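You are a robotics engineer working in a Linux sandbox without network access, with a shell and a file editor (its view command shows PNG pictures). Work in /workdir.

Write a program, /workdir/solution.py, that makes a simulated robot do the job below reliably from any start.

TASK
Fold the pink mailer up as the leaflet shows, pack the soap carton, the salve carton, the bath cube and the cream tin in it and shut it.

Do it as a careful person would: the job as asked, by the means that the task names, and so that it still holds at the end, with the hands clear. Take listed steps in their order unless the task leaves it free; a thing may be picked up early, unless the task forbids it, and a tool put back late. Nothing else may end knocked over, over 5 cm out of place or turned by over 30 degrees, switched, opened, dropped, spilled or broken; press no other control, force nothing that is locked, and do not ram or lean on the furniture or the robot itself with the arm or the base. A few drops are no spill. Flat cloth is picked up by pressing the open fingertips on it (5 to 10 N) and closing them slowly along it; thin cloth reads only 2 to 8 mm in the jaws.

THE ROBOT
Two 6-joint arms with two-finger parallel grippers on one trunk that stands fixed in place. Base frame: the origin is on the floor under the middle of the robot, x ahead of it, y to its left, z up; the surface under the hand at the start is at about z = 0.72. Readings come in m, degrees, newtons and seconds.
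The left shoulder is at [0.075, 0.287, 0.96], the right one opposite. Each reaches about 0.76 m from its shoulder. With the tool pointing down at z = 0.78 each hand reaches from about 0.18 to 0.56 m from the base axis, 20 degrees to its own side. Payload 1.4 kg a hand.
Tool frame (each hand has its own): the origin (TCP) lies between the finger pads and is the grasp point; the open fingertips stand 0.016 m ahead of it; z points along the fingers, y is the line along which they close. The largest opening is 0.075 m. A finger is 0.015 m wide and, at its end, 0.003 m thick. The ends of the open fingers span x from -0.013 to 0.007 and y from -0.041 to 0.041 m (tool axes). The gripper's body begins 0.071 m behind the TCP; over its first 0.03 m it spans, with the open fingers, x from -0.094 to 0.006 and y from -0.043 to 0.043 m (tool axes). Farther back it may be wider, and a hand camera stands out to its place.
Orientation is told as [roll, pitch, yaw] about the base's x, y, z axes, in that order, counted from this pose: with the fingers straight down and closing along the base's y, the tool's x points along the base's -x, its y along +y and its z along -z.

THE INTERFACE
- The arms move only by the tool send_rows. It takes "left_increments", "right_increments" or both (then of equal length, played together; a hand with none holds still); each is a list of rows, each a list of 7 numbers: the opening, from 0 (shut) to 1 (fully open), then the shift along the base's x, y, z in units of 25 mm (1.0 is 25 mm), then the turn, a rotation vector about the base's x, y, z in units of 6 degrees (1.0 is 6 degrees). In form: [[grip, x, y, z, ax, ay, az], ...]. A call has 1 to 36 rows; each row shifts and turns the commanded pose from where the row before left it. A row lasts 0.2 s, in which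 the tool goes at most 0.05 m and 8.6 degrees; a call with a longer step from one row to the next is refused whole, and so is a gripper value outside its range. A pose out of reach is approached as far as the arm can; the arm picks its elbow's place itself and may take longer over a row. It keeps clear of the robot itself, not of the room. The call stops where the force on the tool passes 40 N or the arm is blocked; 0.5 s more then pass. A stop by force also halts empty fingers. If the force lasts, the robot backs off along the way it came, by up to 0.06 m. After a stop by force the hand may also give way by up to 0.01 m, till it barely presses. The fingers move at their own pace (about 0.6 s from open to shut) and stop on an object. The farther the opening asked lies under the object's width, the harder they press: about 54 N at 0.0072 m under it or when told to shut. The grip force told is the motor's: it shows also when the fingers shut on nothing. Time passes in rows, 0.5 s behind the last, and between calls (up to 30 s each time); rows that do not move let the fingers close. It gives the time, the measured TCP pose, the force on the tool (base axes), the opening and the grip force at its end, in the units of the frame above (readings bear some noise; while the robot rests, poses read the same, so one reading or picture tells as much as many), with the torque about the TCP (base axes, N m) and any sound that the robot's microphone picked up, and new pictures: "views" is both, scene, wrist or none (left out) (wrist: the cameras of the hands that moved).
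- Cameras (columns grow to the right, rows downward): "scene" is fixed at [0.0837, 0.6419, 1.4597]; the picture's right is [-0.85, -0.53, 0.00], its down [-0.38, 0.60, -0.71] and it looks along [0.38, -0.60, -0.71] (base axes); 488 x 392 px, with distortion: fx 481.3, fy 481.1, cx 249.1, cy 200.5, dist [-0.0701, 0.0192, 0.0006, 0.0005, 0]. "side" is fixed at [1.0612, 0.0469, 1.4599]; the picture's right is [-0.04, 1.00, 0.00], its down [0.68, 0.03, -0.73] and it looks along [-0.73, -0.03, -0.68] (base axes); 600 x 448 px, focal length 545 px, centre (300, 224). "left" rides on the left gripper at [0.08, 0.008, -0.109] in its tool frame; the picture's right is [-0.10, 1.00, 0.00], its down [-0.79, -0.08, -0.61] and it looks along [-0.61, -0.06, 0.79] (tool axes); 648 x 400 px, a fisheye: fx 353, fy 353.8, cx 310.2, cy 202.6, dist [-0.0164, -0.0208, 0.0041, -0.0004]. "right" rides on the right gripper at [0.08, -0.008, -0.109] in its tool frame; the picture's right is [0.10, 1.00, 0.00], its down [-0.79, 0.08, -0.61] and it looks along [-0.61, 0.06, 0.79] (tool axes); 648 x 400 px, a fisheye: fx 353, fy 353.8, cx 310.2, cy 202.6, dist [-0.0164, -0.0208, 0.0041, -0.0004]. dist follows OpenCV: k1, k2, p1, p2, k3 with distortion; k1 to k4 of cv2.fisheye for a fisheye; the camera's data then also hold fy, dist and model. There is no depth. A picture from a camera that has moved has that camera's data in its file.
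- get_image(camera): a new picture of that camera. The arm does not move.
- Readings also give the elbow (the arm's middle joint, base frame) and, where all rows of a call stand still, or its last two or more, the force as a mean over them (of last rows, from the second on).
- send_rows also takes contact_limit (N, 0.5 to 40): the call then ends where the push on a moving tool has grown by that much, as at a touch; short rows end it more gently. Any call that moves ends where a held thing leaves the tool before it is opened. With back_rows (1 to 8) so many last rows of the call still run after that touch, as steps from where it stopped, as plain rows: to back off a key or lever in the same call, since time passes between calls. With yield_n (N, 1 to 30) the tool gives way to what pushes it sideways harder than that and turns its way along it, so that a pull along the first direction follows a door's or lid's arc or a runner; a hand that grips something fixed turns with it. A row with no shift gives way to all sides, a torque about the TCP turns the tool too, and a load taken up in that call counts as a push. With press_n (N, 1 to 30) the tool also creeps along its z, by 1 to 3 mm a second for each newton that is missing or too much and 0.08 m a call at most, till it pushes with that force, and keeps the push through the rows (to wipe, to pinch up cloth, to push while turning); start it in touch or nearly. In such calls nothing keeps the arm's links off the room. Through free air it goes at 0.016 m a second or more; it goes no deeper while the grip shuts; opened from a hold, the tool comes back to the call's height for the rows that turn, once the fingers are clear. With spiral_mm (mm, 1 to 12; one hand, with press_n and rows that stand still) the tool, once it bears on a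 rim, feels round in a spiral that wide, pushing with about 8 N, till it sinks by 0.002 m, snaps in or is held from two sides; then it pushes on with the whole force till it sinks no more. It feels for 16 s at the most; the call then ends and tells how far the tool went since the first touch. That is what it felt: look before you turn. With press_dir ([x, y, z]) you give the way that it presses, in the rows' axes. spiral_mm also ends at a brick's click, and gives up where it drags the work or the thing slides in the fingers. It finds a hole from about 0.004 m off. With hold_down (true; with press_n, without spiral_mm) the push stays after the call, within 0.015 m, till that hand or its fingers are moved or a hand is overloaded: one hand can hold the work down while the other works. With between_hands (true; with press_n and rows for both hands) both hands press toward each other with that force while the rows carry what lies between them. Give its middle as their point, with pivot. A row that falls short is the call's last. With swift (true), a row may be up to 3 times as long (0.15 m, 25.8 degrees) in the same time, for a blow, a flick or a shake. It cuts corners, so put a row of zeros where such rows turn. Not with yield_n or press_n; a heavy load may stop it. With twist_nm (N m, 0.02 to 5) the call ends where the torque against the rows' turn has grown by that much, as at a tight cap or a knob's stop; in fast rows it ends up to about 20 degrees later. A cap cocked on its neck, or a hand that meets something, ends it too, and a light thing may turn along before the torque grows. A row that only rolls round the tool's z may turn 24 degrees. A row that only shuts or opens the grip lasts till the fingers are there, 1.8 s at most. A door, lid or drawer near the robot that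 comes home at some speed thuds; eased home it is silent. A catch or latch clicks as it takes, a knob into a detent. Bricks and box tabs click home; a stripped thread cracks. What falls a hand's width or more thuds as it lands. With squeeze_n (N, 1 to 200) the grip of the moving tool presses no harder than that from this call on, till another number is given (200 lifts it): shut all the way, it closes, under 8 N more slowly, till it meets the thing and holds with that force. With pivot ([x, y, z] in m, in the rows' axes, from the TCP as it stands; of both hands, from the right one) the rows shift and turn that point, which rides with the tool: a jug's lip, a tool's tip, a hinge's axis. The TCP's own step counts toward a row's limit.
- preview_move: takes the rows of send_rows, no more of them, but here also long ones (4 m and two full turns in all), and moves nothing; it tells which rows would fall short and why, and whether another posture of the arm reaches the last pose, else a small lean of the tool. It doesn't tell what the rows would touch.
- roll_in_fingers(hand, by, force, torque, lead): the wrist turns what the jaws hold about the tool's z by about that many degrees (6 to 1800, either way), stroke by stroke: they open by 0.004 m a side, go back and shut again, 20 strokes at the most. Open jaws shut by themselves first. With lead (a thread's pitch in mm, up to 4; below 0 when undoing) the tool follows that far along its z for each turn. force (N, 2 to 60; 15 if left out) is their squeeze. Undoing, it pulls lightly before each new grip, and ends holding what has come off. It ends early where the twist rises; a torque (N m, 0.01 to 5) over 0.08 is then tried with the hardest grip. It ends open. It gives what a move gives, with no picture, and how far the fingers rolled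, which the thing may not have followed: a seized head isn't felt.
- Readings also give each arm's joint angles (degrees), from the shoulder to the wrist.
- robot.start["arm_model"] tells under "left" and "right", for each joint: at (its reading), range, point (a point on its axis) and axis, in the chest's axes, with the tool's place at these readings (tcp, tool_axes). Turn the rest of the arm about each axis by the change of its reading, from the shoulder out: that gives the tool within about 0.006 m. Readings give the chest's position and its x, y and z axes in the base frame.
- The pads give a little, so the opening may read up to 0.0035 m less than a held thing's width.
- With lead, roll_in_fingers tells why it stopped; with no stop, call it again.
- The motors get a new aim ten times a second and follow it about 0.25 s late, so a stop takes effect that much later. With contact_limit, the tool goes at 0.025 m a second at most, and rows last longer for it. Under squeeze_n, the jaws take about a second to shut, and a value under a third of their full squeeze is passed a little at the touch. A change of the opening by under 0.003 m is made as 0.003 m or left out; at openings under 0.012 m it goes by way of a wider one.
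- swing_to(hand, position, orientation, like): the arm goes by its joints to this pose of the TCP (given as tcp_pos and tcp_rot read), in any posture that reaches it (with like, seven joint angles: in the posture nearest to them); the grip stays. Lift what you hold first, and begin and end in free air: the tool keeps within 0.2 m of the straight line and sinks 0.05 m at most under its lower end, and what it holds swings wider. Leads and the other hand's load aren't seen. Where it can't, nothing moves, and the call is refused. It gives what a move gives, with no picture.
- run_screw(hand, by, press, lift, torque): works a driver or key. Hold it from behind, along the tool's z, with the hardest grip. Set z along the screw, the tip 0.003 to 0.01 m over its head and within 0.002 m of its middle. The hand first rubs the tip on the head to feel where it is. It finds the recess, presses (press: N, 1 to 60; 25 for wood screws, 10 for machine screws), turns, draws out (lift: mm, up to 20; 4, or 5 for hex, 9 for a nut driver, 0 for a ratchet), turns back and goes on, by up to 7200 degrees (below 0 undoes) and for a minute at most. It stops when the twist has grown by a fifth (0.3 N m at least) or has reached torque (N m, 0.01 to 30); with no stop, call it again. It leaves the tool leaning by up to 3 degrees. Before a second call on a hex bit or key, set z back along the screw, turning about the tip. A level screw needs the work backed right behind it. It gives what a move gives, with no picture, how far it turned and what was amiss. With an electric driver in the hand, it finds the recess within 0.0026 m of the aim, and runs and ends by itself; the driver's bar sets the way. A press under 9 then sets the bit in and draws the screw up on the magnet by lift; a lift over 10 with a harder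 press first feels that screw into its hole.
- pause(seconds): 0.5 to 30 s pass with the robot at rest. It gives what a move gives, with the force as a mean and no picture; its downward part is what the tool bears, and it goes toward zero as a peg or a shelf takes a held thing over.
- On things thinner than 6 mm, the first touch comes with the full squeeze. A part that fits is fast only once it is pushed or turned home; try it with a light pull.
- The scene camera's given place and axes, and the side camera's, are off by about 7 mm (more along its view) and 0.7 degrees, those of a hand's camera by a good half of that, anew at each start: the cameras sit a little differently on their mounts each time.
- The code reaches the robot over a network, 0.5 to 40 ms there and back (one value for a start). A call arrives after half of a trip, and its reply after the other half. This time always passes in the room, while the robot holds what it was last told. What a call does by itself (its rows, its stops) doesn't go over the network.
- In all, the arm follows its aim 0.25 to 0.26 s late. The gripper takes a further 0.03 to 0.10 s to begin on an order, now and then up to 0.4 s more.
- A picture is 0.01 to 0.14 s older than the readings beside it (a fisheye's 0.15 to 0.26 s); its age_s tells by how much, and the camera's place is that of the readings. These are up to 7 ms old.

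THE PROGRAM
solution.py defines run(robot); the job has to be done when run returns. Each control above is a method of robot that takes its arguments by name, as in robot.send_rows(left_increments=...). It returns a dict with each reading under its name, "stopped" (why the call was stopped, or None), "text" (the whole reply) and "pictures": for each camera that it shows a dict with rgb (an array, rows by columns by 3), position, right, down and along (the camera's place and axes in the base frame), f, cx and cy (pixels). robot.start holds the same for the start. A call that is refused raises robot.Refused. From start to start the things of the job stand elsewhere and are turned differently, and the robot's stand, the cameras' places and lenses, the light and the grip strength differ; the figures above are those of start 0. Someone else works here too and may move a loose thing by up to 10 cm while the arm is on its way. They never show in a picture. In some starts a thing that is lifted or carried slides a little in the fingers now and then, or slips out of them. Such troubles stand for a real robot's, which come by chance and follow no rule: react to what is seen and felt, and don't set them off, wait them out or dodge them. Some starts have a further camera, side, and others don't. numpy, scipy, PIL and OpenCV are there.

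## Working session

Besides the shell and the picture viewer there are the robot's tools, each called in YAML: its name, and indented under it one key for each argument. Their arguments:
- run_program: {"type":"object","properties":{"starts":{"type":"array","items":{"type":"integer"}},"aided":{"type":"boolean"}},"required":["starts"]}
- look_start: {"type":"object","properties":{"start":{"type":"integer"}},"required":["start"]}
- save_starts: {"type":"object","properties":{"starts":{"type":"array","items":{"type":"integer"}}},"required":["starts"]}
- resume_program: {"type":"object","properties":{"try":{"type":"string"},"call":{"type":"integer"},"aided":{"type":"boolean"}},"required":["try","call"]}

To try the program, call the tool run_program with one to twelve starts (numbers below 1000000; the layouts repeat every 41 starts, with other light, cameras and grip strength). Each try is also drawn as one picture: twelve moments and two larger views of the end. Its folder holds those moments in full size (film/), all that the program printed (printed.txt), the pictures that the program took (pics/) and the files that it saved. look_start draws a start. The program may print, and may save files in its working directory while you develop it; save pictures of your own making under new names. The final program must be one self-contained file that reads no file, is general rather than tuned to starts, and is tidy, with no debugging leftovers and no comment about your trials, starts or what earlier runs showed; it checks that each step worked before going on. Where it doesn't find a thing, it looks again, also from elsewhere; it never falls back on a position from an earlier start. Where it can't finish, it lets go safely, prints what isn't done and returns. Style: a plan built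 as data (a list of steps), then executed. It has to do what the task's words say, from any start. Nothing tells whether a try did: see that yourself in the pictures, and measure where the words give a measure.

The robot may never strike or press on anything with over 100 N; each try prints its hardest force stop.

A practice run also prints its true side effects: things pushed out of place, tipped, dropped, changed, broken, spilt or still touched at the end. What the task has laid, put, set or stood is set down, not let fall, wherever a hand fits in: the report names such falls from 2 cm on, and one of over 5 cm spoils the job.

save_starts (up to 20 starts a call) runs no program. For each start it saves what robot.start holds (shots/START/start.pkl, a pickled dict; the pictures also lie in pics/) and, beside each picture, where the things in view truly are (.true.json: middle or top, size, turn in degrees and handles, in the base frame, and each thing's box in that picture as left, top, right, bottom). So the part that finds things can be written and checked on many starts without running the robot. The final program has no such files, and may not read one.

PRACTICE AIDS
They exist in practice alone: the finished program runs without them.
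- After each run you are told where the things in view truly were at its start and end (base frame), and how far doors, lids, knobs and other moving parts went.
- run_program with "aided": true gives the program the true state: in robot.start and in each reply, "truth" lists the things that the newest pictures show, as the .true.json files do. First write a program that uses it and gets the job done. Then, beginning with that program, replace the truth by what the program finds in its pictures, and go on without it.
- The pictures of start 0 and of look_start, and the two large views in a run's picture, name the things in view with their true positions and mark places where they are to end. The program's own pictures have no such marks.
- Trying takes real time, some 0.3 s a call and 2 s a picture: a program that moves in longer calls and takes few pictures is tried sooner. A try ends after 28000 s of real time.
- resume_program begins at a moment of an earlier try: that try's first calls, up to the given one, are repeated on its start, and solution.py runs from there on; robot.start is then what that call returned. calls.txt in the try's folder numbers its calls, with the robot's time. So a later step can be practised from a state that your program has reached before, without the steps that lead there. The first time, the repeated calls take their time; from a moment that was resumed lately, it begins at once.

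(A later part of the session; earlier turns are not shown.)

```bash
cd /workdir; cat dev/plan.py dev/harness.py dev/an.py
```

```text
from folds import *

# ---------------------------------------------------------------- the goods
# For each: its place in the mailer, how far before its middle it is taken and the hand's lean.

Packing = collections.namedtuple('Packing', 'x y ahead lean')
PACKING = {
    'soap carton': Packing(-43, 4, 4, 28),
    'salve carton': Packing(-1, 4, 4, 28),
    'bath cube': Packing(39, 23, 5, 37),
    'cream tin': Packing(42, -19, -2, 22),
}


def grasp(name):
    """The hand's pose in the frame of an item that lies as it will in the mailer."""
    return at((0, -PACKING[name].ahead, 8.5), tilted(0, 0, -PACKING[name].lean))


def in_tray(job, item):
    return np.all(np.abs(carry(inverse(job.mailer.pose), item.pose[:3, 3])[:2]) < (95, 54))


def best_grasp(job, hand, item):
    """The slack and the pose of the best way for this hand to take the item."""
    things, options = cKDTree(job.obstacles(but=item.name)), []
    for angle in range(90, 450, item.form.period):
        pose = item.pose @ on_table(0, 0, angle, CARD * in_tray(job, item)) @ grasp(item.name)
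        slack = min(hand.margin(pose), hand.margin(moved(pose, z=45)), 30)
        if slack > 0:
            shape = hand.shape(pose, item.form.width + 16)
            slack = min(slack, trunk_gap(shape) / 1.5, 3 * (things.query(shape[:, :3])[0] - shape[:, 3]).min())
        options.append((slack, pose))
    return max(options, key=lambda option: option[0])


def pick_up(job, hand, name):
    """Goes over the item, looks again where it is and takes it."""
    for _ in range(4):
        before = job.items[name]
        width, over = before.form.width, 75 if in_tray(job, before) else 25 + before.form.thickness
        job.travel(hand, moved(best_grasp(job, hand, before)[1], z=over), width + 16, wait=1)
        views = job.views([hand])
        found = (job.find_item(name, views if over == 75 else views[:1], near(before.pose[:3, 3], 20))
                 or job.find_item(name, views, near(before.pose[:3, 3], 140)))
        if not found:
            job.seek_items([name])
            continue
        job.items[name] = found
        slack, pose = best_grasp(job, hand, found)
        if found.form is before.form and offset(hand.goal, moved(pose, z=over), 30) < 14:
            job.require(slack > 1, f'the {name} cannot be taken where it lies')
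            job.move({hand: [moved(pose, z=over - 17), pose]}, speed=8, wait=1)
            job.move({hand: [(moved(pose, z=-0.2), 0)]}, wait=5, squeeze_n=9)
            job.require(abs(hand.width - width + 1) < 4.5, f'the {name} is not in the fingers')
            return
    raise Trouble(f'the {name} is not where it was seen')


def way_is_clear(job, name, begin, end):
    """Whether the item passes the others on the straight way between two places."""
    line = np.linspace(begin[:2], end[:2], 20)
    return all(cdist(line, [item.pose[:2, 3]]).min() > item.form.radius + job.items[name].form.radius + 8
               for other, item in job.items.items() if other != name and not in_tray(job, item))


def carry_low(job, hand, name, pose):
    """Carries the item to over a pose on the table: just clear of the table, or of the items that are in the way."""
    begin = hand.goal
    height = 12 if way_is_clear(job, name, begin[:3, 3], pose[:3, 3]) else 36
    job.move({hand: [moved(begin, z=height), moved(pose, z=height)]}, speed=12)


def put_down(job, hand, name, pose):
    job.move({hand: [(moved(pose, z=6), None, None), (pose, None, np.r_[-Z, 0, 0, 0])]}, speed=6, wait=1)
    job.require(hand.width > hand.empty_at, f'the {name} has slipped out')
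    job.move({hand: [(moved(pose, z=0.2), job.items[name].form.width + 4, np.zeros(6))]}, wait=2, squeeze_n=200)
    job.move({hand: [(moved(pose, z=job.items[name].form.thickness + 5), None, None)]}, speed=10)


@contextlib.contextmanager
def holding(job, hand, name):
    """Takes the item. If what is done with it goes wrong, puts it back, or looks where it has fallen."""
    try:
        pick_up(job, hand, name)
        source, hand.empty_at = hand.goal, job.items[name].form.width - 6
        yield
    except Trouble:
        if not hand.opening and hand.width > hand.empty_at > Hand.empty_at:
            job.move({hand: [moved(hand.goal, z=max(0, 80 - hand.goal[2, 3]))]}, speed=10)
            job.travel(hand, moved(source, z=70), 0, speed=25, but=name, held=hand.width)
            put_down(job, hand, name, source)
        elif not hand.opening:
            job.fallen.add(name)
        hand.empty_at = Hand.empty_at
        job.let_go(hand.name)
        job.seek_items([other for other in GOODS if other not in job.packed])
        raise
    finally:
        hand.empty_at = Hand.empty_at


def in_the_way(job, points):
    spots = cKDTree(points)
    return [name for name, item in job.items.items()
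            if spots.query(item.pose[:2, 3])[0] < item.form.radius + 12 and not in_tray(job, item)]


def set_aside(job, name, points):
    """Moves an item to the nearest spot where it will not be in the way."""
    hand = job.body.left if job.items[name].pose[1, 3] > job.mailer.pose[1, 3] else job.body.right
    item, taken = job.items[name], cKDTree(np.r_[points, job.keep_free])
    here, radius = item.pose[:2, 3], item.form.radius
    others = np.array([other.pose[:2, 3] for other in job.items.values() if other is not item])
    spots = GROUND[::3, ::3][job.on_mat(radius)[::3, ::3]]
    spots = spots[(taken.query(spots)[0] > radius + 22) & (cdist(spots, others).min(1) > 90)]
    spots = sorted(spots, key=lambda spot: np.linalg.norm(spot - here) + 60 * (not way_is_clear(job, name, here, spot)))
    goals = (item.changed(on_table(*spot, yaw_of(item.pose) + by)) for spot in spots[:300] for by in (0, 30, -30))
    held = inverse(item.pose) @ best_grasp(job, hand, item)[1]
    goal = next((goal for goal in goals if hand.margin(goal.pose @ held) > 10 and best_grasp(job, hand, goal)[0] > 10), None)
    job.require(goal, f'there is no room to set the {name} aside')
    with holding(job, hand, name):
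        end = goal.pose @ inverse(job.items[name].pose) @ hand.goal
        carry_low(job, hand, name, end)
        put_down(job, hand, name, end)
    job.items[name] = goal
    job.move({hand: [moved(end, z=25 + goal.form.thickness)]})


def make_room(job, points):
    """Sets aside what lies among these points, beginning with what is easiest to take."""
    for name in sorted(in_the_way(job, points), key=lambda name: -max(
            best_grasp(job, hand, job.items[name])[0] for hand in job.body.hands.values())):
        set_aside(job, name, points)


def lies_well(job, item):
    """Whether the item lies in the tray and leaves room for the wings and the tuck."""
    x, y, _ = carry(inverse(job.mailer.pose), item.points).T
    return np.abs(x).max() < 84 and -46 < y.min() and y.max() < 57


def pack(side, name):
    """Takes an item from the table, sets it down at its place in the mailer and looks whether it is there."""
    job, hand, packing = side.job, side.hand, PACKING[name]
    place = on_table(packing.x, packing.y, 0, CARD) @ grasp(name)
    above = moved(place, y=-12, z=70)
    beside = moved(above, x=hand.side * 175 - packing.x)
    if job.rehearsing:
        job.move({hand: [(job.mailer.pose @ pose, 44, None) for pose in (above, place)]})
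        return
    job.stand_back(side.other.hand)
    inside = in_tray(job, job.items[name])
    if not inside or not lies_well(job, job.items[name]) and best_grasp(job, hand, job.items[name])[0] > 3:
        with holding(job, hand, name):
            if inside:
                job.move({hand: [moved(hand.goal, z=70)]}, speed=8)
            else:
                carry_low(job, hand, name, job.mailer.pose @ moved(beside, z=-70 - CARD))
                job.move({hand: [job.mailer.pose @ beside]}, speed=12, wait=1)
                job.look([hand])
            job.move({hand: [job.mailer.pose @ pose for pose in (above, moved(place, z=25))]}, speed=10)
            put_down(job, hand, name, job.mailer.pose @ place)
        job.items[name] = job.items[name].changed(job.mailer.pose @ on_table(packing.x, packing.y, 90))
        job.move({hand: [job.mailer.pose @ above]}, speed=12)
    views = [job.view_tray(hand, carry(inverse(job.mailer.pose), job.items[name].pose[:3, 3])[0]), *job.views([])]
    if agreement(job.items[name], views)[0] < 250:
        job.seek_items([name])
        job.require(in_tray(job, job.items[name]), f'the {name} is not in the mailer')
    job.packed.add(name)


# ---------------------------------------------------------------- placing the mailer


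def handles(side, poses):
    """Poses, best first, in which the hand can lead the mailer through these poses of its own."""
    job, hand = side.job, side.hand
    if side.angle('outer') > 70:
        return [at((95, -12, 39), tilted(0, 0, -28))]
    spots = [(65, 0), (65, 30)]
    spots += [(135, 0), (135, -25), (135, 25)] if side.angle('outer') < 8 else []
    spots += [(65, 150), (110, 170)] if side.angle('back') < 8 else []
    card, options = cKDTree(job.mailer.points), []
    balls = hand_shape(0, hand.side)
    far = np.linalg.norm(balls[:, :3], axis=1)
    for (x, y), yaw, out, back in itertools.product(spots, (-90, -60, -30, 0, 30, 60, 90), (0, 18), (0, -15, -30)):
        local = at((x, y, 3), tilted(yaw, out, back))
        along = [pose @ inverse(job.mailer.pose) @ side.world(local) for pose in poses]
        slack = min(20, *map(hand.margin, along), *(pose[0, 3] - job.near + 32 for pose in along))
        if slack > 3:
            clear = (card.query(carry(along[0], balls[:, :3]))[0] - 1.5 - balls[:, 3]) / np.clip(far / 80, 0.25, 1)
            slack = min(slack, clear[far > 14].min(), *(trunk_gap(hand.shape(pose, 0)) - 10 for pose in along))
        if slack > 3:
            options.append((slack + x / 15 - abs(y) / 50, local))
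    return [local for _, local in sorted(options, key=lambda option: -option[0])]


def lead(job, goal):
    """Moves the hands that bear on the mailer as if they took it along to the goal, with the pull that this needs."""
    paths, begin = {}, job.mailer.pose
    for hand in job.body.hands.values():
        way = [blend(begin, goal, part) @ inverse(begin) @ hand.goal for part in np.linspace(0, 1, 7)]
        pulls = [np.r_[(b - a)[:2, 3] * 2.6 / max(0.7, np.linalg.norm((b - a)[:2, 3])), -7, 0, 0, 0] for a, b in zip(way, way[1:])]
        paths[hand] = [(None, None, pulls[0])] + [(pose, None, pull) for pose, pull in zip(way[1:], pulls)]
    job.move(paths, speed=9, wait=1)
    job.mailer = job.mailer.changed(blend(begin, goal, 0.9))


def drag(job, stance):
    """Leads the mailer with both hands to the stance, or as far toward it as they can."""
    sides, begin = [Side(job, name) for name in HANDS], job.mailer.pose

    def apart(pair):
        return all(gap(*(side.hand.shape(pose @ inverse(begin) @ side.world(local), 0)
                         for side, local in zip(sides, pair))) > 20 for pose in poses)

    for share in (1, 0.6, 0.3):
        goal = blend(begin, stance, share)
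        poses = [blend(begin, goal, part) for part in (0, 0.55, 1.1)]
        pair = next(filter(apart, itertools.product(*(handles(side, poses)[:12] for side in sides))), None)
        if pair:
            break
    job.require(pair, 'the mailer cannot be moved to where it is needed')
    for side, local in zip(sides, pair):
        if side.angle('outer') > 70:
            clasp(side)
        else:
            side.approach(moved(local, z=28), 0, confirm=side is sides[1])
    down = np.r_[-7 * Z, 0, 0, 0]
    job.move({side.hand: [side.world(local), (None, None, down)] for side, local in zip(sides, pair)}, speed=9)
    with contextlib.suppress(Trouble):
        for _ in range(4):
            lead(job, goal)
            job.look([side.hand for side in sides])
            if offset(job.mailer.pose, goal) < 5:
                break
    job.move({side.hand: [(moved(side.hand.goal, *(side.hand.pose - side.hand.goal)[:2, 3]), None, down)] for side in sides})
    for side in sides:
        (unclasp if side.angle('outer') > 70 else lift_off)(side)


def swept(mailer, stance):
    flat = carry(inverse(mailer.pose), mailer.points[mailer.points[:, 2] < 40])
    return np.concatenate([carry(blend(mailer.pose, stance, part), thinned(flat))[:, :2] for part in np.linspace(0, 1, 9)])


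def rehearse(job, steps):
    rehearsal = Rehearsal(job)
    for step in steps:
        step.action(Side(rehearsal, step.side), *step.arguments)
    return rehearsal


def choose_stance(job, rehearsal):
    """The worth and the pose of the best place for the mailer: easy to reach, near, and with few items in the way."""
    best, here = (-99, None), job.mailer.pose
    for spread in ((120, 140, 48), (20, 24, 6), (8, 8, 2)):
        middle = best[1] or (390, 0, -90)
        for place in itertools.product(*(np.linspace(m - s, m + s, 9 if best[1] is None else 5) for m, s in zip(middle, spread))):
            cost = np.linalg.norm(place[:2] - here[:2, 3]) / 120 + abs(wrap(place[2] - yaw_of(here))) / 30
            worth = min(12, rehearsal.slack(on_table(*place), max(-12, best[0] + cost))) - cost
            if worth > best[0]:
                best = max(best, (worth - 0.8 * len(in_the_way(job, rehearsal.footprint(on_table(*place)))), place))
    return best[0], on_table(*best[1])


def take_stance(job, rehearsal, stance, wanted):
    """Moves the mailer to the stance unless what was rehearsed can be done where it is, and clears the room for that."""
    wanted = min(wanted, rehearsal.slack(stance) - 2)
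    for less in (0, 1, 2, 3):
        if rehearsal.slack(job.mailer.pose) >= max(1.5, wanted - less):
            break
        make_room(job, swept(job.mailer, stance))
        drag(job, stance)
        job.survey()
    job.require(rehearsal.slack(job.mailer.pose) > 1, 'the mailer does not lie where the hands can work on it')
    make_room(job, rehearsal.footprint(job.mailer.pose))


# ---------------------------------------------------------------- the plan

Step = collections.namedtuple('Step', 'title side action arguments bends')
Stage = collections.namedtuple('Stage', 'stance steps')
ATTEMPTS = 4


def stage_options(job):
    """The stages of the job in their order, each as the ways to do it; a way is a list of steps."""
    def wall(name):
        return [[Step(f'raise the {name} wall', side, raise_wall, (name,),
                      {name: (52, 110), f'{side} {name} ear': (-60, 130), f'{side} wing': (-90, 180)})] for side in HANDS]

    def hand_for(name):
        return 'left' if job.items[name].pose[1, 3] > job.mailer.pose[1, 3] else 'right'

    tray = [Step(f'fold the {side} ears in', side, fold_ears, (),
                 {f'{side} back ear': (40, 180), f'{side} front ear': (40, 180)}) for side in HANDS]
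    tray += [Step(f'lift the end of the {side} side', side, start_side_wall, (), {f'{side} inner': (6, 60)}) for side in HANDS]
    tray += [Step(f'fold the {side} side wall', side, fold_side, (),
                  {f'{side} outer': (78, 110)}) for side in HANDS[::-1]]
< truncated lines 302-314 >
...np.r_[job.keep_free, swept(state.mailer, stance), rehearsal.footprint(stance)]
        state.mailer = rehearsal.mailer.changed(stance)
        plan.append(Stage(stance, steps))
    return plan


def carry_out(job, stage, step):
    """Does a step and looks whether it worked, again and again if need be."""
    for _ in range(ATTEMPTS):
        try:
            first = step is stage.steps[0]
            take_stance(job, rehearse(job, stage.steps if first else [step]), stage.stance, 7 if first else 3)
            step.action(Side(job, step.side), *step.arguments)
            job.survey({crease: high for crease, (_, high) in step.bends.items()})
            for crease, (low, high) in step.bends.items():
                job.require(low <= job.mailer.angles[crease] <= high,
                            f'the {crease} is at {job.mailer.angles[crease]:.0f} degrees')
            return
        except (Trouble, job.robot.Refused) as trouble:
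            print(f'{step.title}: {trouble}')
            job.let_go(step.side)
            with contextlib.suppress(Trouble):
                job.survey({crease: high for crease, (_, high) in step.bends.items()})
    raise Trouble(f'could not {step.title}')


def prepare(job):
    """Finds the things and makes the plan, as a list of (stage, step)."""
    for _ in range(ATTEMPTS):
        try:
            job.get_bearings()
            return [(stage, step) for stage in make_plan(job) for step in stage.steps]
        except (Trouble, job.robot.Refused) as trouble:
            print(f'look round: {trouble}')
            job.let_go()
    raise Trouble('could not find the mailer and the goods')


def run(robot):
    job, left = Job(robot), None
    try:
        left = prepare(job)
        while left:
            carry_out(job, *left[0])
            left.pop(0)
    except Trouble as trouble:
        job.let_go()
        print(f'Stopped: {trouble}. Not done: {", ".join(step.title for _, step in left) if left else "anything"}.')
# development harness: logs, saves states, resumes
import plan as P, job as J
from plan import *
import pickle,time,os,traceback,sys
np.set_printoptions(precision=1,suppress=True,linewidth=190)
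def tname(k):
    k=k[12:];return k.replace('wall top','top').replace('lid wing','wing').replace(' flap','').replace(' wall','')
def short(k): return ''.join(w[0].upper() for w in k.split()[:-1])+k.split()[-1]
G=np.eye(4)
def tpose(t): return G@on_table(t['centre'][0]*1000,t['centre'][1]*1000,t['yaw'])
def diff(a,b): return np.r_[(a-b)[:2,3],wrap(yaw_of(a)-yaw_of(b),90)]
def xy(a): return np.r_[a[:2,3],yaw_of(a)].round()
class Spy:
    def __init__(s,robot,n=0,drop=()):
        s.robot,s.n,s.truth,s.fresh,s.Refused,s.drop=robot,n,{},{},robot.Refused,drop
        s.start=dict(robot.start);s.start['pictures']={k:v for k,v in robot.start.get('pictures',{}).items() if k not in drop}
        s.t=robot.start.get('t',0);s.note(robot.start);s.log=[];s.job=None;s.pics=0
    def note(s,r):
        s.t=r.get('t',s.t)
        for t in r.get('truth') or []: s.truth[t['name']]=t;s.fresh[t['name']]=s.n
    peek=0;shown={};within={}
    def send_rows(s,**k):
        call=s.__getattr__('send_rows');keys=[x for x in k if x.endswith('_increments')];n=len(k[keys[0]])
        where=[x.name for x in traceback.extract_stack()]
        s.peek=next((s.within[w] for w in where[::-1] if w in s.within),0)
        if not s.peek or 'travel' in where: return call(**k)
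        heard=None
        for a in range(0,n,s.peek):
            r=call(**dict(k,**{x:k[x][a:a+s.peek] for x in keys}));heard=r.get('heard') or heard
            o=f"    {s.n} {s.log[-1]['where'].split('/')[-1]} {min(n,a+s.peek)}/{n}"
            [s.get_image(camera=c) for c in s.cam.split()];m=s.truth.get('pink mailer');M=s.job.mailer.pose
            for x in keys:
                h=copy.copy(s.job.body.hands[x.split('_')[0]]);h.read(r);mi=np.diag([h.side,1,1,1])
                o+=f" {h.name[0]} {(mi@inverse(M)@h.pose)[:3,3]} w {h.width:.1f}"+(f" N {r[h.name+'_grasp_force']:.0f}" if r[h.name+'_grasp_force']>2 else '')
            if m:
                D=inverse(M)@tpose(m);D=np.r_[D[:2,3],yaw_of(D)]
                if np.abs(D-s.shown.get('box',0)).max()>1.5: o+=f' BOX {D.round()}';s.shown['box']=D
                if m['tilt']>1: o+=f" tilt {m['tilt']}"
            ch={c:v for c,v in s.angles().items() if abs(v-s.shown.get(c,0))>=2};s.shown.update(ch)
            print(o,*[f'{short(c)} {v:.0f}' for c,v in ch.items()])
            if r['stopped']:
                r=dict(r,stopped=re.sub(r'row (\d+)',lambda m:f'row {int(m[1])+a}',r['stopped']));break
        return dict(r,heard=heard) if heard else r
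    def __getattr__(s,name):
        def call(**k):
            r=getattr(s.robot,name)(**k);s.n+=1;s.note(r);s.pics+=len(r.get('pictures',{}))
            f=[x for x in traceback.extract_stack() if x.filename.endswith(('folds.py','plan.py'))]
            where='/'.join(f'{x.name}:{x.lineno}' for x in f[-2:])
            s.log.append(dict({a:b for a,b in r.items() if a not in('pictures','text')},n=s.n,call=name,where=where,args=k,
                M=s.job.mailer and s.job.mailer.pose,goal={h.name:(h.goal,h.force,h.aim,h.wanted,h.way,h.opening) for h in s.job.body.hands.values()},A=s.job.mailer and s.job.mailer.angles))
            for x in r:
                if not x.startswith(('left','right','chest')) and x not in ('t','text','truth','pictures','stops so far') and not x.startswith('stopped ') and r[x]: print(f'   !! {s.n} {where} {x}: {str(r[x])[:90]}')
            return r
        return call
    def show(s,tag,side,names,cams='scene side left right'):
        [s.get_image(camera=c) for c in cams.split() if c in s.start['pictures']];job=s.job;F={tname(k):s.n-v for k,v in s.fresh.items()};A=s.angles()
        m=s.truth['pink mailer'];D=inverse(job.mailer.pose)@tpose(m)
        print('   ',s.n,tag,*[f'{short(k)} {A[k]}'+('' if F[k]<len(cams.split()) else '?') for k in map(side.crease,names)],'w',round(side.hand.width,1),round(job.body.reply[side.name+'_grasp_force']),(side.mirror@inverse(job.mailer.pose)@side.hand.pose)[:3,3],'box',xy(D),m['tilt'])
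    def angles(s): return {tname(k):t['now'] for k,t in s.truth.items() if 'now' in t}
def pack_view(v):
    p=dict(v.picture);p['rgb']=cv2.imencode('.png',p['rgb'])[1].tobytes();return dict(picture=p,pose=v.pose,doubt=v.doubt,balls=v.balls,hand=v.hand and v.hand.name)
def unpack_view(d):
    p=dict(d['picture']);p['rgb']=cv2.imdecode(np.frombuffer(p['rgb'],np.uint8),1);return View(p,d['pose'],d['doubt'],d['balls'],d['hand'])
def lite(t): return t and (t.name,t.pose,t.angles,FORMS.get(t.name,(BLANK,)).index(t.form))
def heavy(t): return t and Thing(t[0],FORMS.get(t[0],(BLANK,))[t[3] if len(t)>3 else 0],t[1],t[2])
def state_of(job):
    d=dict(job.__dict__);d.pop('robot');b=copy.copy(job.body);b.robot=None;b.reply=None;d['body']=b
    d['mailer']=lite(job.mailer);d['items']={k:lite(v) for k,v in job.items.items()};return d
def job_of(d,robot):
    job=Job.__new__(Job);job.fallen=set();job.__dict__.update(d);job.robot=job.body.robot=robot
    job.mailer=heavy(d['mailer']);job.items={k:heavy(v) for k,v in d['items'].items()};return job
def instrument(spy):
    os.makedirs('looks',exist_ok=True);last={}
    init=View.__init__
    def vinit(s,picture,pose,doubt,balls=(),hand=None): init(s,picture,pose,doubt,balls,hand);s.balls=balls
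    View.__init__=vinit
    views0=Job.views;seen={}
    def views(s,hands): seen['v']=views0(s,hands);return seen['v']
    Job.views=views
    look0=Job.look
    def look(s,hands,loose=None,*a,**k):
        loose=loose or {};before=s.mailer;t0=time.process_time()
        try: return look0(s,hands,loose,*a,**k)
        finally:
            A=spy.angles();m=spy.truth.get('pink mailer')
            pickle.dump(dict(views=[pack_view(v) for v in seen['v']],before=lite(before),after=lite(s.mailer),loose=loose,truth=spy.truth,G=G),open(f'looks/{spy.n:04d}.pkl','wb'))
            o=f'  {spy.n} look {"".join(h.name[0] for h in hands)} at {xy(s.mailer.pose)} moved {diff(s.mailer.pose,before.pose)}'
            if m: o+=f' ERR {diff(s.mailer.pose,tpose(m))}'+(f' tilt {m["tilt"]}' if m['tilt']>1 else '')
            o+=''.join(f' {short(c)} {s.mailer.angles[c]:.0f}'+(f'({A[c]:.0f})' if c in A else '') for c in loose)
            ch={c:a for c,a in A.items() if abs(a-last.get(c,0))>=5 and c not in loose};last.update(ch);last.update({c:A[c] for c in loose if c in A})
            if ch: o+=' |'+''.join(f' {short(c)} {a:.0f}~{s.mailer.angles[c]:.0f}' for c,a in ch.items())
            print(o)
    Job.look=look
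    find0=Job.find_item;count=itertools.count()
    def find(s,k,views,allowed):
        it=find0(s,k,views,allowed)
        if spy.n>70:
            pickle.dump(dict(views=[pack_view(v) for v in views],before=lite(s.mailer),truth=spy.truth,G=G,name=k,allowed=allowed),open(f'looks/item{spy.n:04d}_{next(count)}.pkl','wb'))
            t=spy.truth[k];print(f'  {spy.n} find {k[:4]} {len(views)}v',f"{xy(inverse(s.mailer.pose)@it.pose)}f{lite(it)[3]} ERR{diff(it.pose,tpose(t))} z{t['centre'][2]*1000-720:.0f}" if it else 'NONE')
        return it
    Job.find_item=find
    tray0=Job.view_tray
    def tray(s,hand,x):
        v=tray0(s,hand,x);pickle.dump(dict(views=[pack_view(v)],before=lite(s.mailer),truth=spy.truth,G=G),open(f'looks/tray{spy.n:04d}.pkl','wb'))
        m=tpose(spy.truth['pink mailer'])
        print(f'  {spy.n} tray',*[f"{k[:4]} {v.agreement(i).round()} at {xy(inverse(m)@tpose(spy.truth[k]))} z{spy.truth[k]['centre'][2]*1000-720:.0f}" for k,i in s.items.items() if in_tray(s,i) and k not in s.packed])
        return v
    Job.view_tray=tray
    def loud(name):
        f=getattr(P,name)
        def g(job,*a,**k):
            print(f'  {spy.n} {name}',*[xy(x) if np.shape(x)==(4,4) else getattr(x,'name',x) for x in a if np.ndim(x)==0 or np.shape(x)==(4,4)])
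            return f(job,*a,**k)
        setattr(P,name,g)
    for n in ('drag','set_aside'): loud(n)
def session(resume=None,stop=None,drop=(),hook=None,within=(),cam='side',attempts=None):
    """resume=(run folder prefix, step index); stop=last step index"""
    def run(robot):
        import glob
        t0=time.time();index=0;plan=None;real=sys.stdout;sys.stdout=open('out.txt','w',buffering=1)
        if resume:
            cands=[(pickle.load(open(f'/workdir/runs/{a}/state_{b:02d}.pkl','rb')),a,b) for a,b in (resume if isinstance(resume,list) else [resume])]
            S,a,index=min(cands,key=lambda c:sum(np.abs(h.arm.joints(tool_pose(robot.start,h.name))-h.joints).sum() for h in c[0]['job']['body'].hands.values()));print('resumed',a,index)
            spy=Spy(robot,S['n'],drop);spy.truth=S['truth'];G[:]=S.get('G',G);job=job_of(S['job'],spy)
            spy.start['pictures']=S['lenses'];spy.job=job;instrument(spy)
            plan=rebuild(job,S['plan'])
        else:
            spy=Spy(robot,0,drop);job=Job(spy);spy.job=job;instrument(spy)
        spy.within,spy.cam=dict(within),cam
        if attempts: P.ATTEMPTS=attempts
        try:
            if not resume:
                plan=prepare(job);m=spy.truth.get('pink mailer')
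                print('bearings',spy.n,round(spy.t),xy(job.mailer.pose),m and diff(job.mailer.pose,tpose(m)),'table',job.near,job.far,job.right,job.left,list(job.fixed))
                if m: G[:]=job.mailer.pose@inverse(tpose(m))
                print('  items',*[f'{xy(i.pose)}'+(f'{diff(i.pose,tpose(spy.truth[k]))}' if k in spy.truth else '') for k,i in job.items.items()])
                print('  plan',*[f'{xy(st.stance)} {st.steps[0].side}' for st,sp in plan if sp is st.steps[0]])
            if hook: return hook(job,plan,spy)
            while index<len(plan) and (stop is None or index<=stop):
                save(job,spy,plan,index)
                print(f'[{index}] call {spy.n} t {spy.t:.0f} real {time.time()-t0:.0f}: {plan[index][1].title} ({plan[index][1].side})')
                carry_out(job,*plan[index]);index+=1
            save(job,spy,plan,index)
        except Trouble as e: print('STOPPED',e);job.let_go()
        except Exception: traceback.print_exc(file=sys.stdout)
        finally:
            pickle.dump(spy.log,open('log.pkl','wb'));print(f'end [{index}] call {spy.n} t {spy.t:.0f} real {time.time()-t0:.0f} cpu {time.process_time():.0f} pics {spy.pics}')
            sys.stdout=real;print(*[l for l in open('out.txt') if not l.startswith((' ','[','bear'))][-6:],sep='')
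    return run
def save(job,spy,plan,index):
    lenses={k:{a:b for a,b in p.items() if a!='rgb'} for k,p in spy.start['pictures'].items()}
    pickle.dump(dict(job=state_of(job),n=spy.n,G=G,truth=spy.truth,lenses=lenses,plan=[(st.stance,sp.title,sp.side) for st,sp in plan]),open(f'state_{index:02d}.pkl','wb'))
def rebuild(job,saved):
    out=[];k=0
    for ways in stage_options(job):
        steps=next((w for w in ways if w[0].side==saved[k][2]),ways[0]);st=Stage(saved[k][0],steps);out+=[(st,s) for s in steps];k+=len(steps)
    return out
# analysis helpers
from harness import *
import harness as H,glob
def run_dir(n,s): return glob.glob(f'/workdir/runs/{n:03d}_start{s}')[0]
def load_log(n,s): return pickle.load(open(run_dir(n,s)+'/log.pkl','rb'))
def load_state(n,s,i):
    S=pickle.load(open(run_dir(n,s)+f'/state_{i:02d}.pkl','rb'));H.G[:]=S['G']
    class R: start={'pictures':S['lenses']};Refused=RuntimeError
    return job_of(S['job'],R),S
def local(job,e,name,M=None):
    h=job.body.hands[name];h.read(e);M=e['M'] if M is None else M;m=np.diag([h.side,1,1,1])
    return m@inverse(M)@h.pose@np.diag([1,h.side,1,1]),m@inverse(M)@e['goal'][name][0]@np.diag([1,h.side,1,1])
def trace(n,s,a,b,i=0):
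    job,S=load_state(n,s,i)
    for e in load_log(n,s):
        if a<=e['n']<=b and e['call']=='send_rows':
            o=f"{e['n']} {e['where'].split('/')[-1]}"
            for name in HANDS:
                if name+'_increments' in e['args']:
                    p,g=local(job,e,name);o+=f" {name[0]} {p[:3,3]} off {(p-g)[:3,3]} w {e[name+'_grip_width']*1000:.1f}"
            print(o)
PARTS=list(BLANK.parts)
def label(hand,opening,i):
    n=len(hand_shape(2*round(float(opening)/2),hand.side));hs=hand_shape(2*round(float(opening)/2),hand.side)
    if i>=n: return ['upper','fore','wrist','yoke','link'][sum(int(i-n>=k) for k in (8,17,18,19))]
    return str(hs[i].round().astype(int).tolist())
def clearances(hand,pose,opening,thing,skip=(),top=3,arm=True):
    if arm: s=hand.shape(pose,opening)
    else: hs=hand_shape(2*round(float(opening)/2),hand.side);s=np.c_[carry(pose,hs[:,:3]),hs[:,3]]
    out=[((s[:,2]-s[:,3]).min(),'table',label(hand,opening,(s[:,2]-s[:,3]).argmin()))]
    for k,name in enumerate(PARTS):
        if name in skip: continue
        d=cKDTree(thing.points[BLANK.cloud_part==k]).query(s[:,:3])[0]-s[:,3]-1.4;out.append((d.min(),short(name),label(hand,opening,d.argmin())))
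    return ' '.join(f'{b}:{a:.0f}{c}' for a,b,c in sorted(out)[:top])
```

```bash
cd /workdir; sed -n 8,70p dev/job.py; sed -n 296,318p dev/plan.py
```

```text
    return turn([-back, out, 0]) @ turn(Z * (90 + yaw)) @ DOWN


def at(point, rotation, tip=(0, 0, 0)):
    """The hand's pose that brings one of its own points to a point."""
    return frame(rotation, np.asarray(point, float) - rotation @ np.asarray(tip, float))


def moved(pose, x=0, y=0, z=0):
    return frame(origin=(x, y, z)) @ pose


def drawn_back(pose, by):
    return pose @ frame(origin=-by * Z)


def load(*force):
    """A waypoint that only changes the push."""
    return None, None, force


def jaws(opening):
    """A waypoint that only changes the opening."""
    return None, opening


LID_ROOM = block((-150, 150), (-170, 200), (0, 215), step=25)


class Job:
    """The robot, and what it knows of the things on the table."""

    rehearsing = False

    def __init__(self, robot):
        self.robot, self.body = robot, Body(robot)
        self.fixed = {name: inverse(TABLE) @ camera_pose(picture)
                      for name, picture in robot.start['pictures'].items() if name not in HANDS}
        self.calibrated = False
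        self.mailer, self.items, self.packed, self.fallen = None, {}, set(), set()
        self.near, self.far, self.right, self.left = 100.0, 900.0, -650.0, 650.0
        self.keep_free = np.zeros((0, 2))
        self.watching = {}

    def require(self, condition, complaint):
        if not condition:
            raise Trouble(complaint)

    def move(self, paths, **options):
        for hand in paths:
            self.watching.pop(hand.name, None)
        return self.body.move(paths, **options)

    def pause(self, seconds):
        self.body.take(self.robot.pause(seconds=seconds))

    def obstacles(self, but=None):
        wall = block((self.far, self.far), (self.right, self.left), (0, 300), step=20)
        things = [self.mailer, *(item for name, item in self.items.items() if name != but)]
        return np.concatenate([wall + np.outer(wall[:, 2], X) / 5, *(thing.points for thing in things)])

    def travel(self, hand, pose, opening, speed=40.0, wait=0, but=None, held=None):
        way = self.body.find_way(hand, pose, held or opening, self.obstacles(but))

    tray = [Step(f'fold the {side} ears in', side, fold_ears, (),
                 {f'{side} back ear': (40, 180), f'{side} front ear': (40, 180)}) for side in HANDS]
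    tray += [Step(f'lift the end of the {side} side', side, start_side_wall, (), {f'{side} inner': (6, 60)}) for side in HANDS]
    tray += [Step(f'fold the {side} side wall', side, fold_side, (),
                  {f'{side} outer': (78, 110)}) for side in HANDS[::-1]]
    goods = [Step(f'pack the {name}', hand_for(name), pack, (name,), {}) for name in GOODS]
    lid = [Step('shut the lid', 'right', shut_lid, (), {'lid': (84, 100)})]
    return [wall('back'), wall('front'), [tray + goods + lid]]


def make_plan(job):
    """Chooses for each stage the way to do it and the mailer's place."""
    plan, state = [], Rehearsal(job)
    for ways in stage_options(job):
        rehearsals = [rehearse(state, steps) for steps in ways]
        (_, stance), steps, rehearsal = max(zip((choose_stance(state, each) for each in rehearsals), ways, rehearsals),
                                            key=lambda option: option[0][0])
        job.keep_free = np.r_[job.keep_free, swept(state.mailer, stance), rehearsal.footprint(stance)]
        state.mailer = rehearsal.mailer.changed(stance)
        plan.append(Stage(stance, steps))
    return plan
```

```bash
cd /workdir; sed -n '/^\[6\]/,$p' runs/118_start3/out.txt | cut -c1-190 | head -70
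```

```text
[6] call 303 t 584 real 939: fold the right side wall (right)
  307 look r at [419.  -4. -90.] moved [ 1.  -0.   0.1] ERR [ 0.5 -0.3  0.9]
  315 look r at [420.  -6. -90.] moved [ 2.  -1.9 -0. ] ERR [ 1.  -1.2  0.9] Router 41(41) | RFear 89~86
  331 look l at [422.  -6. -90.] moved [ 1.2  0.3 -0.1] ERR [1.2 0.2 0.8] | RFear 80~86 Rtop 54~55
    335 roll_in:245 6/12 r [85.7 27.3 51.5] w 35.8 N 3 RFear 101 Rinner 37 Rtop 61 Router 92 RBear 107 front 74 back 69 LFear 83 LBear 79 Linner 14
    338 roll_in:245 12/12 r [82.1 30.3 49.4] w 30.0 N 3 RFear 106 Rinner 70 Rtop 49
    341 gather:198 7/12 l [67.8 -2.1 55.2] w 36.1 RFear 110 RBear 104 LBear 86
    344 gather:198 12/12 l [66.6  2.6 54.5] w 21.8
   !! 347 fold_side:310/squeeze:252 stopped: stopped in row 6 (right hand): the held thing left the tool; the commanded pose is now the
    347 squeeze:252 6/8 r [79.8 40.3 42.5] w 34.7 N 3 BOX [-3.  3. -1.] tilt 2 RFear 94 Rinner 93 Rtop 41 RBear 96 LBear 80
    350 squeeze:252 2/2 l [74.9  2.6 45.5] w 20.7 BOX [-5.  2.  1.] RFear 90 Router 90 RBear 93 LFear 72 LBear 74
    353 squeeze:252 3/3 r [77.8 40.3 38. ] w 32.2 N 8 Rinner 100
    356 squeeze:253 6/12 r [83.1 41.4 40. ] w 21.8 N 44 Rinner 113 Rtop 36 RBear 89
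    359 squeeze:253 12/12 r [84.9 42.4 40.8] w 21.3 N 41
    362 squeeze:256 6/18 r [84.1 44.6 40.5] w 19.0 N 41 BOX [-4.  5.  2.] LFear 69 LBear 72
    365 squeeze:256 12/18 r [84.7 45.1 41.4] w 19.9 N 45
    368 squeeze:256 18/18 r [84.5 44.4 41.9] w 18.5 N 38 Rtop 38
    371 squeeze:256 6/19 r [84.7 45.  42.4] w 18.2 N 36 LFear 66 LBear 69
    374 squeeze:256 12/19 r [84.4 46.3 43.5] w 18.8 N 40
    377 squeeze:256 18/19 r [85.1 47.3 43.8] w 17.1 N 50 BOX [-4.  7.  3.] LFear 62 LBear 66
    380 squeeze:256 19/19 r [85.1 47.3 43.7] w 16.8 N 50
    383 squeeze:256 6/19 r [85.9 47.8 44. ] w 15.1 N 47 Rinner 116 Rtop 42 LFear 60
    386 squeeze:256 12/19 r [86.1 48.7 44.1] w 15.1 N 48 Rtop 44 LBear 63
    389 squeeze:256 18/19 r [86.3 49.1 44.1] w 14.0 N 42 LFear 57
    392 squeeze:256 19/19 r [86.3 49.1 44.1] w 14.0 N 43
fold the right side wall: the side wall does not close
  408 look lr at [434.  -6. -85.] moved [13.3  0.   5.7] ERR [4.9 2.  1.5] Router 69(52) | Rinner 59~35 front 81~81 LFear 65~90 LBear 62~89
  414 look lr at [431.  -7. -86.] moved [-3.8 -0.7 -1.2] ERR [1.1 1.3 0.4] Router 61(52) Rinner 41(59)
  419 look l at [431.  -9. -86.] moved [ 0.4 -2.  -0. ] ERR [ 1.5 -0.6  0.3]
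    423 roll_in:245 6/10 r [73.9 43.6 71.6] w 35.3 BOX [ 0. -1. -0.] RFear 86 Rinner 58 Rtop 56 Router 67 RBear 128 front 83 LFear 65
    426 roll_in:245 10/10 r [67.9 46.4 67. ] w 31.9 Router 70 RBear 132
fold the right side wall: the inner wall does not go down
  440 look lr at [430.  -8. -86.] moved [-0.7 -0.4 -0.2] ERR [ 0.6 -0.   0.1] Router 76(49) | back 67~68
STOPPED could not fold the right side wall
end [6] call 440 t 776 real 1313 cpu 65 pics 208
```

```bash
cd /workdir; for s in 5 9; do echo "=== $s"; sed -n '/^\[6\]/,$p' runs/118_start$s/out.txt | cut -c1-190 | head -60; done
```

```text
=== 5
[6] call 293 t 577 real 915: fold the right side wall (right)
  297 look r at [423. -38. -94.] moved [ 1.3  0.4 -0.1] ERR [-0.7 -0.4 -0.3]
  305 look r at [423. -39. -94.] moved [ 0.7 -0.9 -0. ] ERR [-0.6 -1.5 -0.3] Router 41(40) | RFear 88~93
  321 look l at [423. -37. -95.] moved [-0.1  1.9 -0.3] ERR [-0.7  0.5 -0.6] | RFear 83~93 Rtop 52~55
    325 roll_in:245 6/12 r [82.5 28.5 50. ] w 36.3 N 4 BOX [-1.  2.  0.] Linner 14 front 75 LBear 80 LFear 80 RFear 105 back 68 Router 94 RBear 108 Rtop 54 Rinner 54
    328 roll_in:245 12/12 r [82.8 28.7 44.4] w 31.4 N 3 RFear 96 Router 91 RBear 96 Rtop 45 Rinner 87
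    331 gather:198 7/12 l [71.5  4.4 53.5] w 37.3 BOX [-0. -0.  1.]
    334 gather:198 12/12 l [70.4  9.5 53.4] w 21.8
    337 squeeze:252 6/8 r [78.7 33.2 36.3] w 35.0 N 4 RFear 99 back 71 Rtop 41 Rinner 98
   !! 340 fold_side:310/squeeze:252 stopped: stopped in row 2 (right hand): the held thing left the tool; the commanded pose is now the
    340 squeeze:252 8/8 r [78.1 40.5 39.8] w 34.7 N 5 BOX [-4.  7.  1.] RFear 92 RBear 93 Rtop 37 Rinner 103
    343 squeeze:252 2/2 l [71.6  4.4 50.5] w 21.5
    346 squeeze:252 1/1 r [76.3 39.2 34.4] w 34.7 N 4 RFear 95
    349 squeeze:253 6/12 r [83.8 40.4 36. ] w 19.8 N 47 RFear 90 RBear 89 Rtop 40 Rinner 117
    352 squeeze:253 12/12 r [85.6 41.  36.9] w 19.5 N 44
    355 squeeze:256 6/18 r [86.9 40.9 35.2] w 11.6 N 51 Rtop 50 Rinner 122
    358 squeeze:256 12/18 r [89.6 42.4 35.5] w 10.9 N 48 Rtop 53
    361 squeeze:256 18/18 r [88.  41.  34.5] w 10.6 N 45 Rtop 55 Rinner 119
   !! 371 fold_side:311/press_tabs:270 heard: click, click
  383 look lr at [415. -56. -97.] moved [ -8.3 -17.6  -2.2] ERR [-1.  -1.1 -0.6] Router 89(90) | front 90~92 LBear 62~90 LFear 63~88 RFear 90~93 back 90~90 RBear 90~87 Rtop 94~90 Rinner 86~9
[7] call 383 t 719 real 1207: fold the left side wall (left)
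  387 look r at [414. -56. -97.] moved [-0.4  0.2 -0. ] ERR [-1.4 -0.9 -0.7]
  393 look l at [414. -56. -96.] moved [-0.1 -0.   0.1] ERR [-1.3 -0.  -0.5]
  399 look l at [415. -56. -96.] moved [0.2 0.3 0.4] ERR [-1.1  0.3 -0.2] Louter 0(0)
fold the left side wall: the side has not come up
  411 look lr at [414. -56. -96.] moved [-0.4 -0.9 -0.2] ERR [-1.5 -0.6 -0.4] Louter 2(0) | Ltop 9~1
  415 look r at [414. -57. -96.] moved [-0.2 -0.2 -0. ] ERR [-1.7 -0.8 -0.4]
  421 look l at [414. -57. -96.] moved [ 0.1 -0.8  0.2] ERR [-1.6 -0.5 -0.2]
  427 look l at [415. -56. -96.] moved [0.5 0.6 0.3] ERR [-1.   0.5  0. ] Louter 0(0)
fold the left side wall: the side has not come up
  439 look lr at [414. -59. -96.] moved [-0.8 -2.2  0. ] ERR [-1.9 -1.7  0. ] Louter 2(0)
STOPPED could not fold the left side wall
end [7] call 439 t 815 real 1394 cpu 65 pics 198
=== 9
[6] call 309 t 605 real 976: fold the right side wall (right)
  313 look r at [416. -22. -94.] moved [ 0.9 -0.  -0. ] ERR [-1.3 -0.3 -0.5]
  321 look r at [415. -22. -94.] moved [-0.4 -0.4  0.1] ERR [-2.1 -0.7 -0.4] Router 40(40) | RFear 88~88
  337 look l at [417. -20. -94.] moved [1.6 2.6 0.1] ERR [-1.5  1.9 -0.3] | RFear 82~88 Rtop 49~55
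    341 roll_in:245 6/12 r [82.5 28.1 52.8] w 35.7 N 3 BOX [0. 2. 0.] LFear 79 Linner 14 RFear 108 front 76 LBear 80 Router 94 Rtop 60 Rinner 37 back 68 RBear 110
    344 roll_in:245 12/12 r [80.2 31.5 47.4] w 30.8 N 4 RFear 106 Rtop 47 Rinner 77 RBear 104
    347 gather:198 7/12 l [71.6  5.6 53. ] w 36.5 LBear 82
    350 gather:198 12/12 l [71.  10.1 52.8] w 21.7 BOX [-1.  2.  2.]
    353 squeeze:252 6/8 r [77.2 37.8 39.9] w 34.6 N 4 RFear 101 Rtop 44 Rinner 91 RBear 100
    356 squeeze:252 8/8 r [77.6 39.1 38.6] w 35.0 N 5 Rinner 95 back 71
    359 squeeze:253 6/11 r [86.2 40.8 41.1] w 21.3 N 44 BOX [-2.  5.  2.] RFear 90 LBear 85 Router 90 Rtop 38 Rinner 112 RBear 89
    362 squeeze:253 11/11 r [86.7 41.2 41.5] w 21.3 N 43
    365 squeeze:256 6/18 r [85.9 42.9 41.1] w 19.0 N 43 Rinner 115
    368 squeeze:256 12/18 r [83.6 45.7 42.5] w 19.4 N 45 BOX [-5.  9.  3.] LBear 91 Rinner 113
    371 squeeze:256 18/18 r [82.6 45.  42.1] w 17.9 N 38 Rtop 41
    374 squeeze:256 6/19 r [82.9 45.1 42.5] w 17.1 N 35
    377 squeeze:256 12/19 r [82.2 45.9 42.9] w 16.0 N 52 BOX [-7. 10.  3.] LBear 94 Rtop 44
    380 squeeze:256 18/19 r [82.5 45.2 42.7] w 14.1 N 51 Rtop 46 Rinner 116
    383 squeeze:256 19/19 r [82.5 45.2 42.7] w 14.1 N 51
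    386 squeeze:256 6/19 r [83.  45.5 42.9] w 12.5 N 42 Rtop 49
    389 squeeze:256 12/19 r [84.7 47.3 43.5] w 12.2 N 41
    392 squeeze:256 18/19 r [83.6 45.6 42.9] w 9.9 N 52 Rtop 52 Rinner 123
    395 squeeze:256 19/19 r [83.6 45.7 42.9] w 9.5 N 52
   !! 400 fold_side:311/press_tabs:273 stopped: stopped in row 6 (right hand): the held thing left the tool; the commanded pose is now the
   !! 404 fold_side:311/press_tabs:270 heard: click, click
  416 look lr at [413. -37. -94.] moved [ -3.2 -16.2  -0. ] ERR [-1.6 -0.6 -0.4] Router 88(90) | LFear 63~83 RFear 90~88 front 90~91 LBear 62~92 Rtop 91~90 Rinner 88~90 back 90~90 RBear 90~8
[7] call 416 t 749 real 1290: fold the left side wall (left)
  420 look r at [412. -37. -94.] moved [-1.4  0.7 -0.2] ERR [-3.   0.1 -0.6]
  426 look l at [413. -37. -94.] moved [0.5 0.2 0.3] ERR [-0.8  1.  -0.2]
  432 look l at [412. -36. -94.] moved [-0.5  0.6  0.2] ERR [-1.6  1.4 -0.1] Louter 0(1) | Ltop 9~1
fold the left side wall: the side has not come up
  444 look lr at [412. -39. -94.] moved [ 0.2 -3.  -0.1] ERR [-1.4 -1.6 -0.2] Louter 1(1)
  448 look r at [412. -37. -94.] moved [-0.6  2.1 -0.1] ERR [-2.   0.5 -0.3]
  454 look l at [413. -37. -94.] moved [1.  1.6 0.4] ERR [-0.6  1.1  0.1]
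  460 look l at [412. -37. -93.] moved [-0.9  0.6  0.3] ERR [-2.   0.9 -0.8] Louter 0(0)
fold the left side wall: the side has not come up
  472 look lr at [412. -39. -93.] moved [ 0.4 -2.3  0. ] ERR [-1.6 -1.4 -0.8] Louter 1(0)
STOPPED could not fold the left side wall
end [7] call 472 t 845 real 1476 cpu 65 pics 215
```

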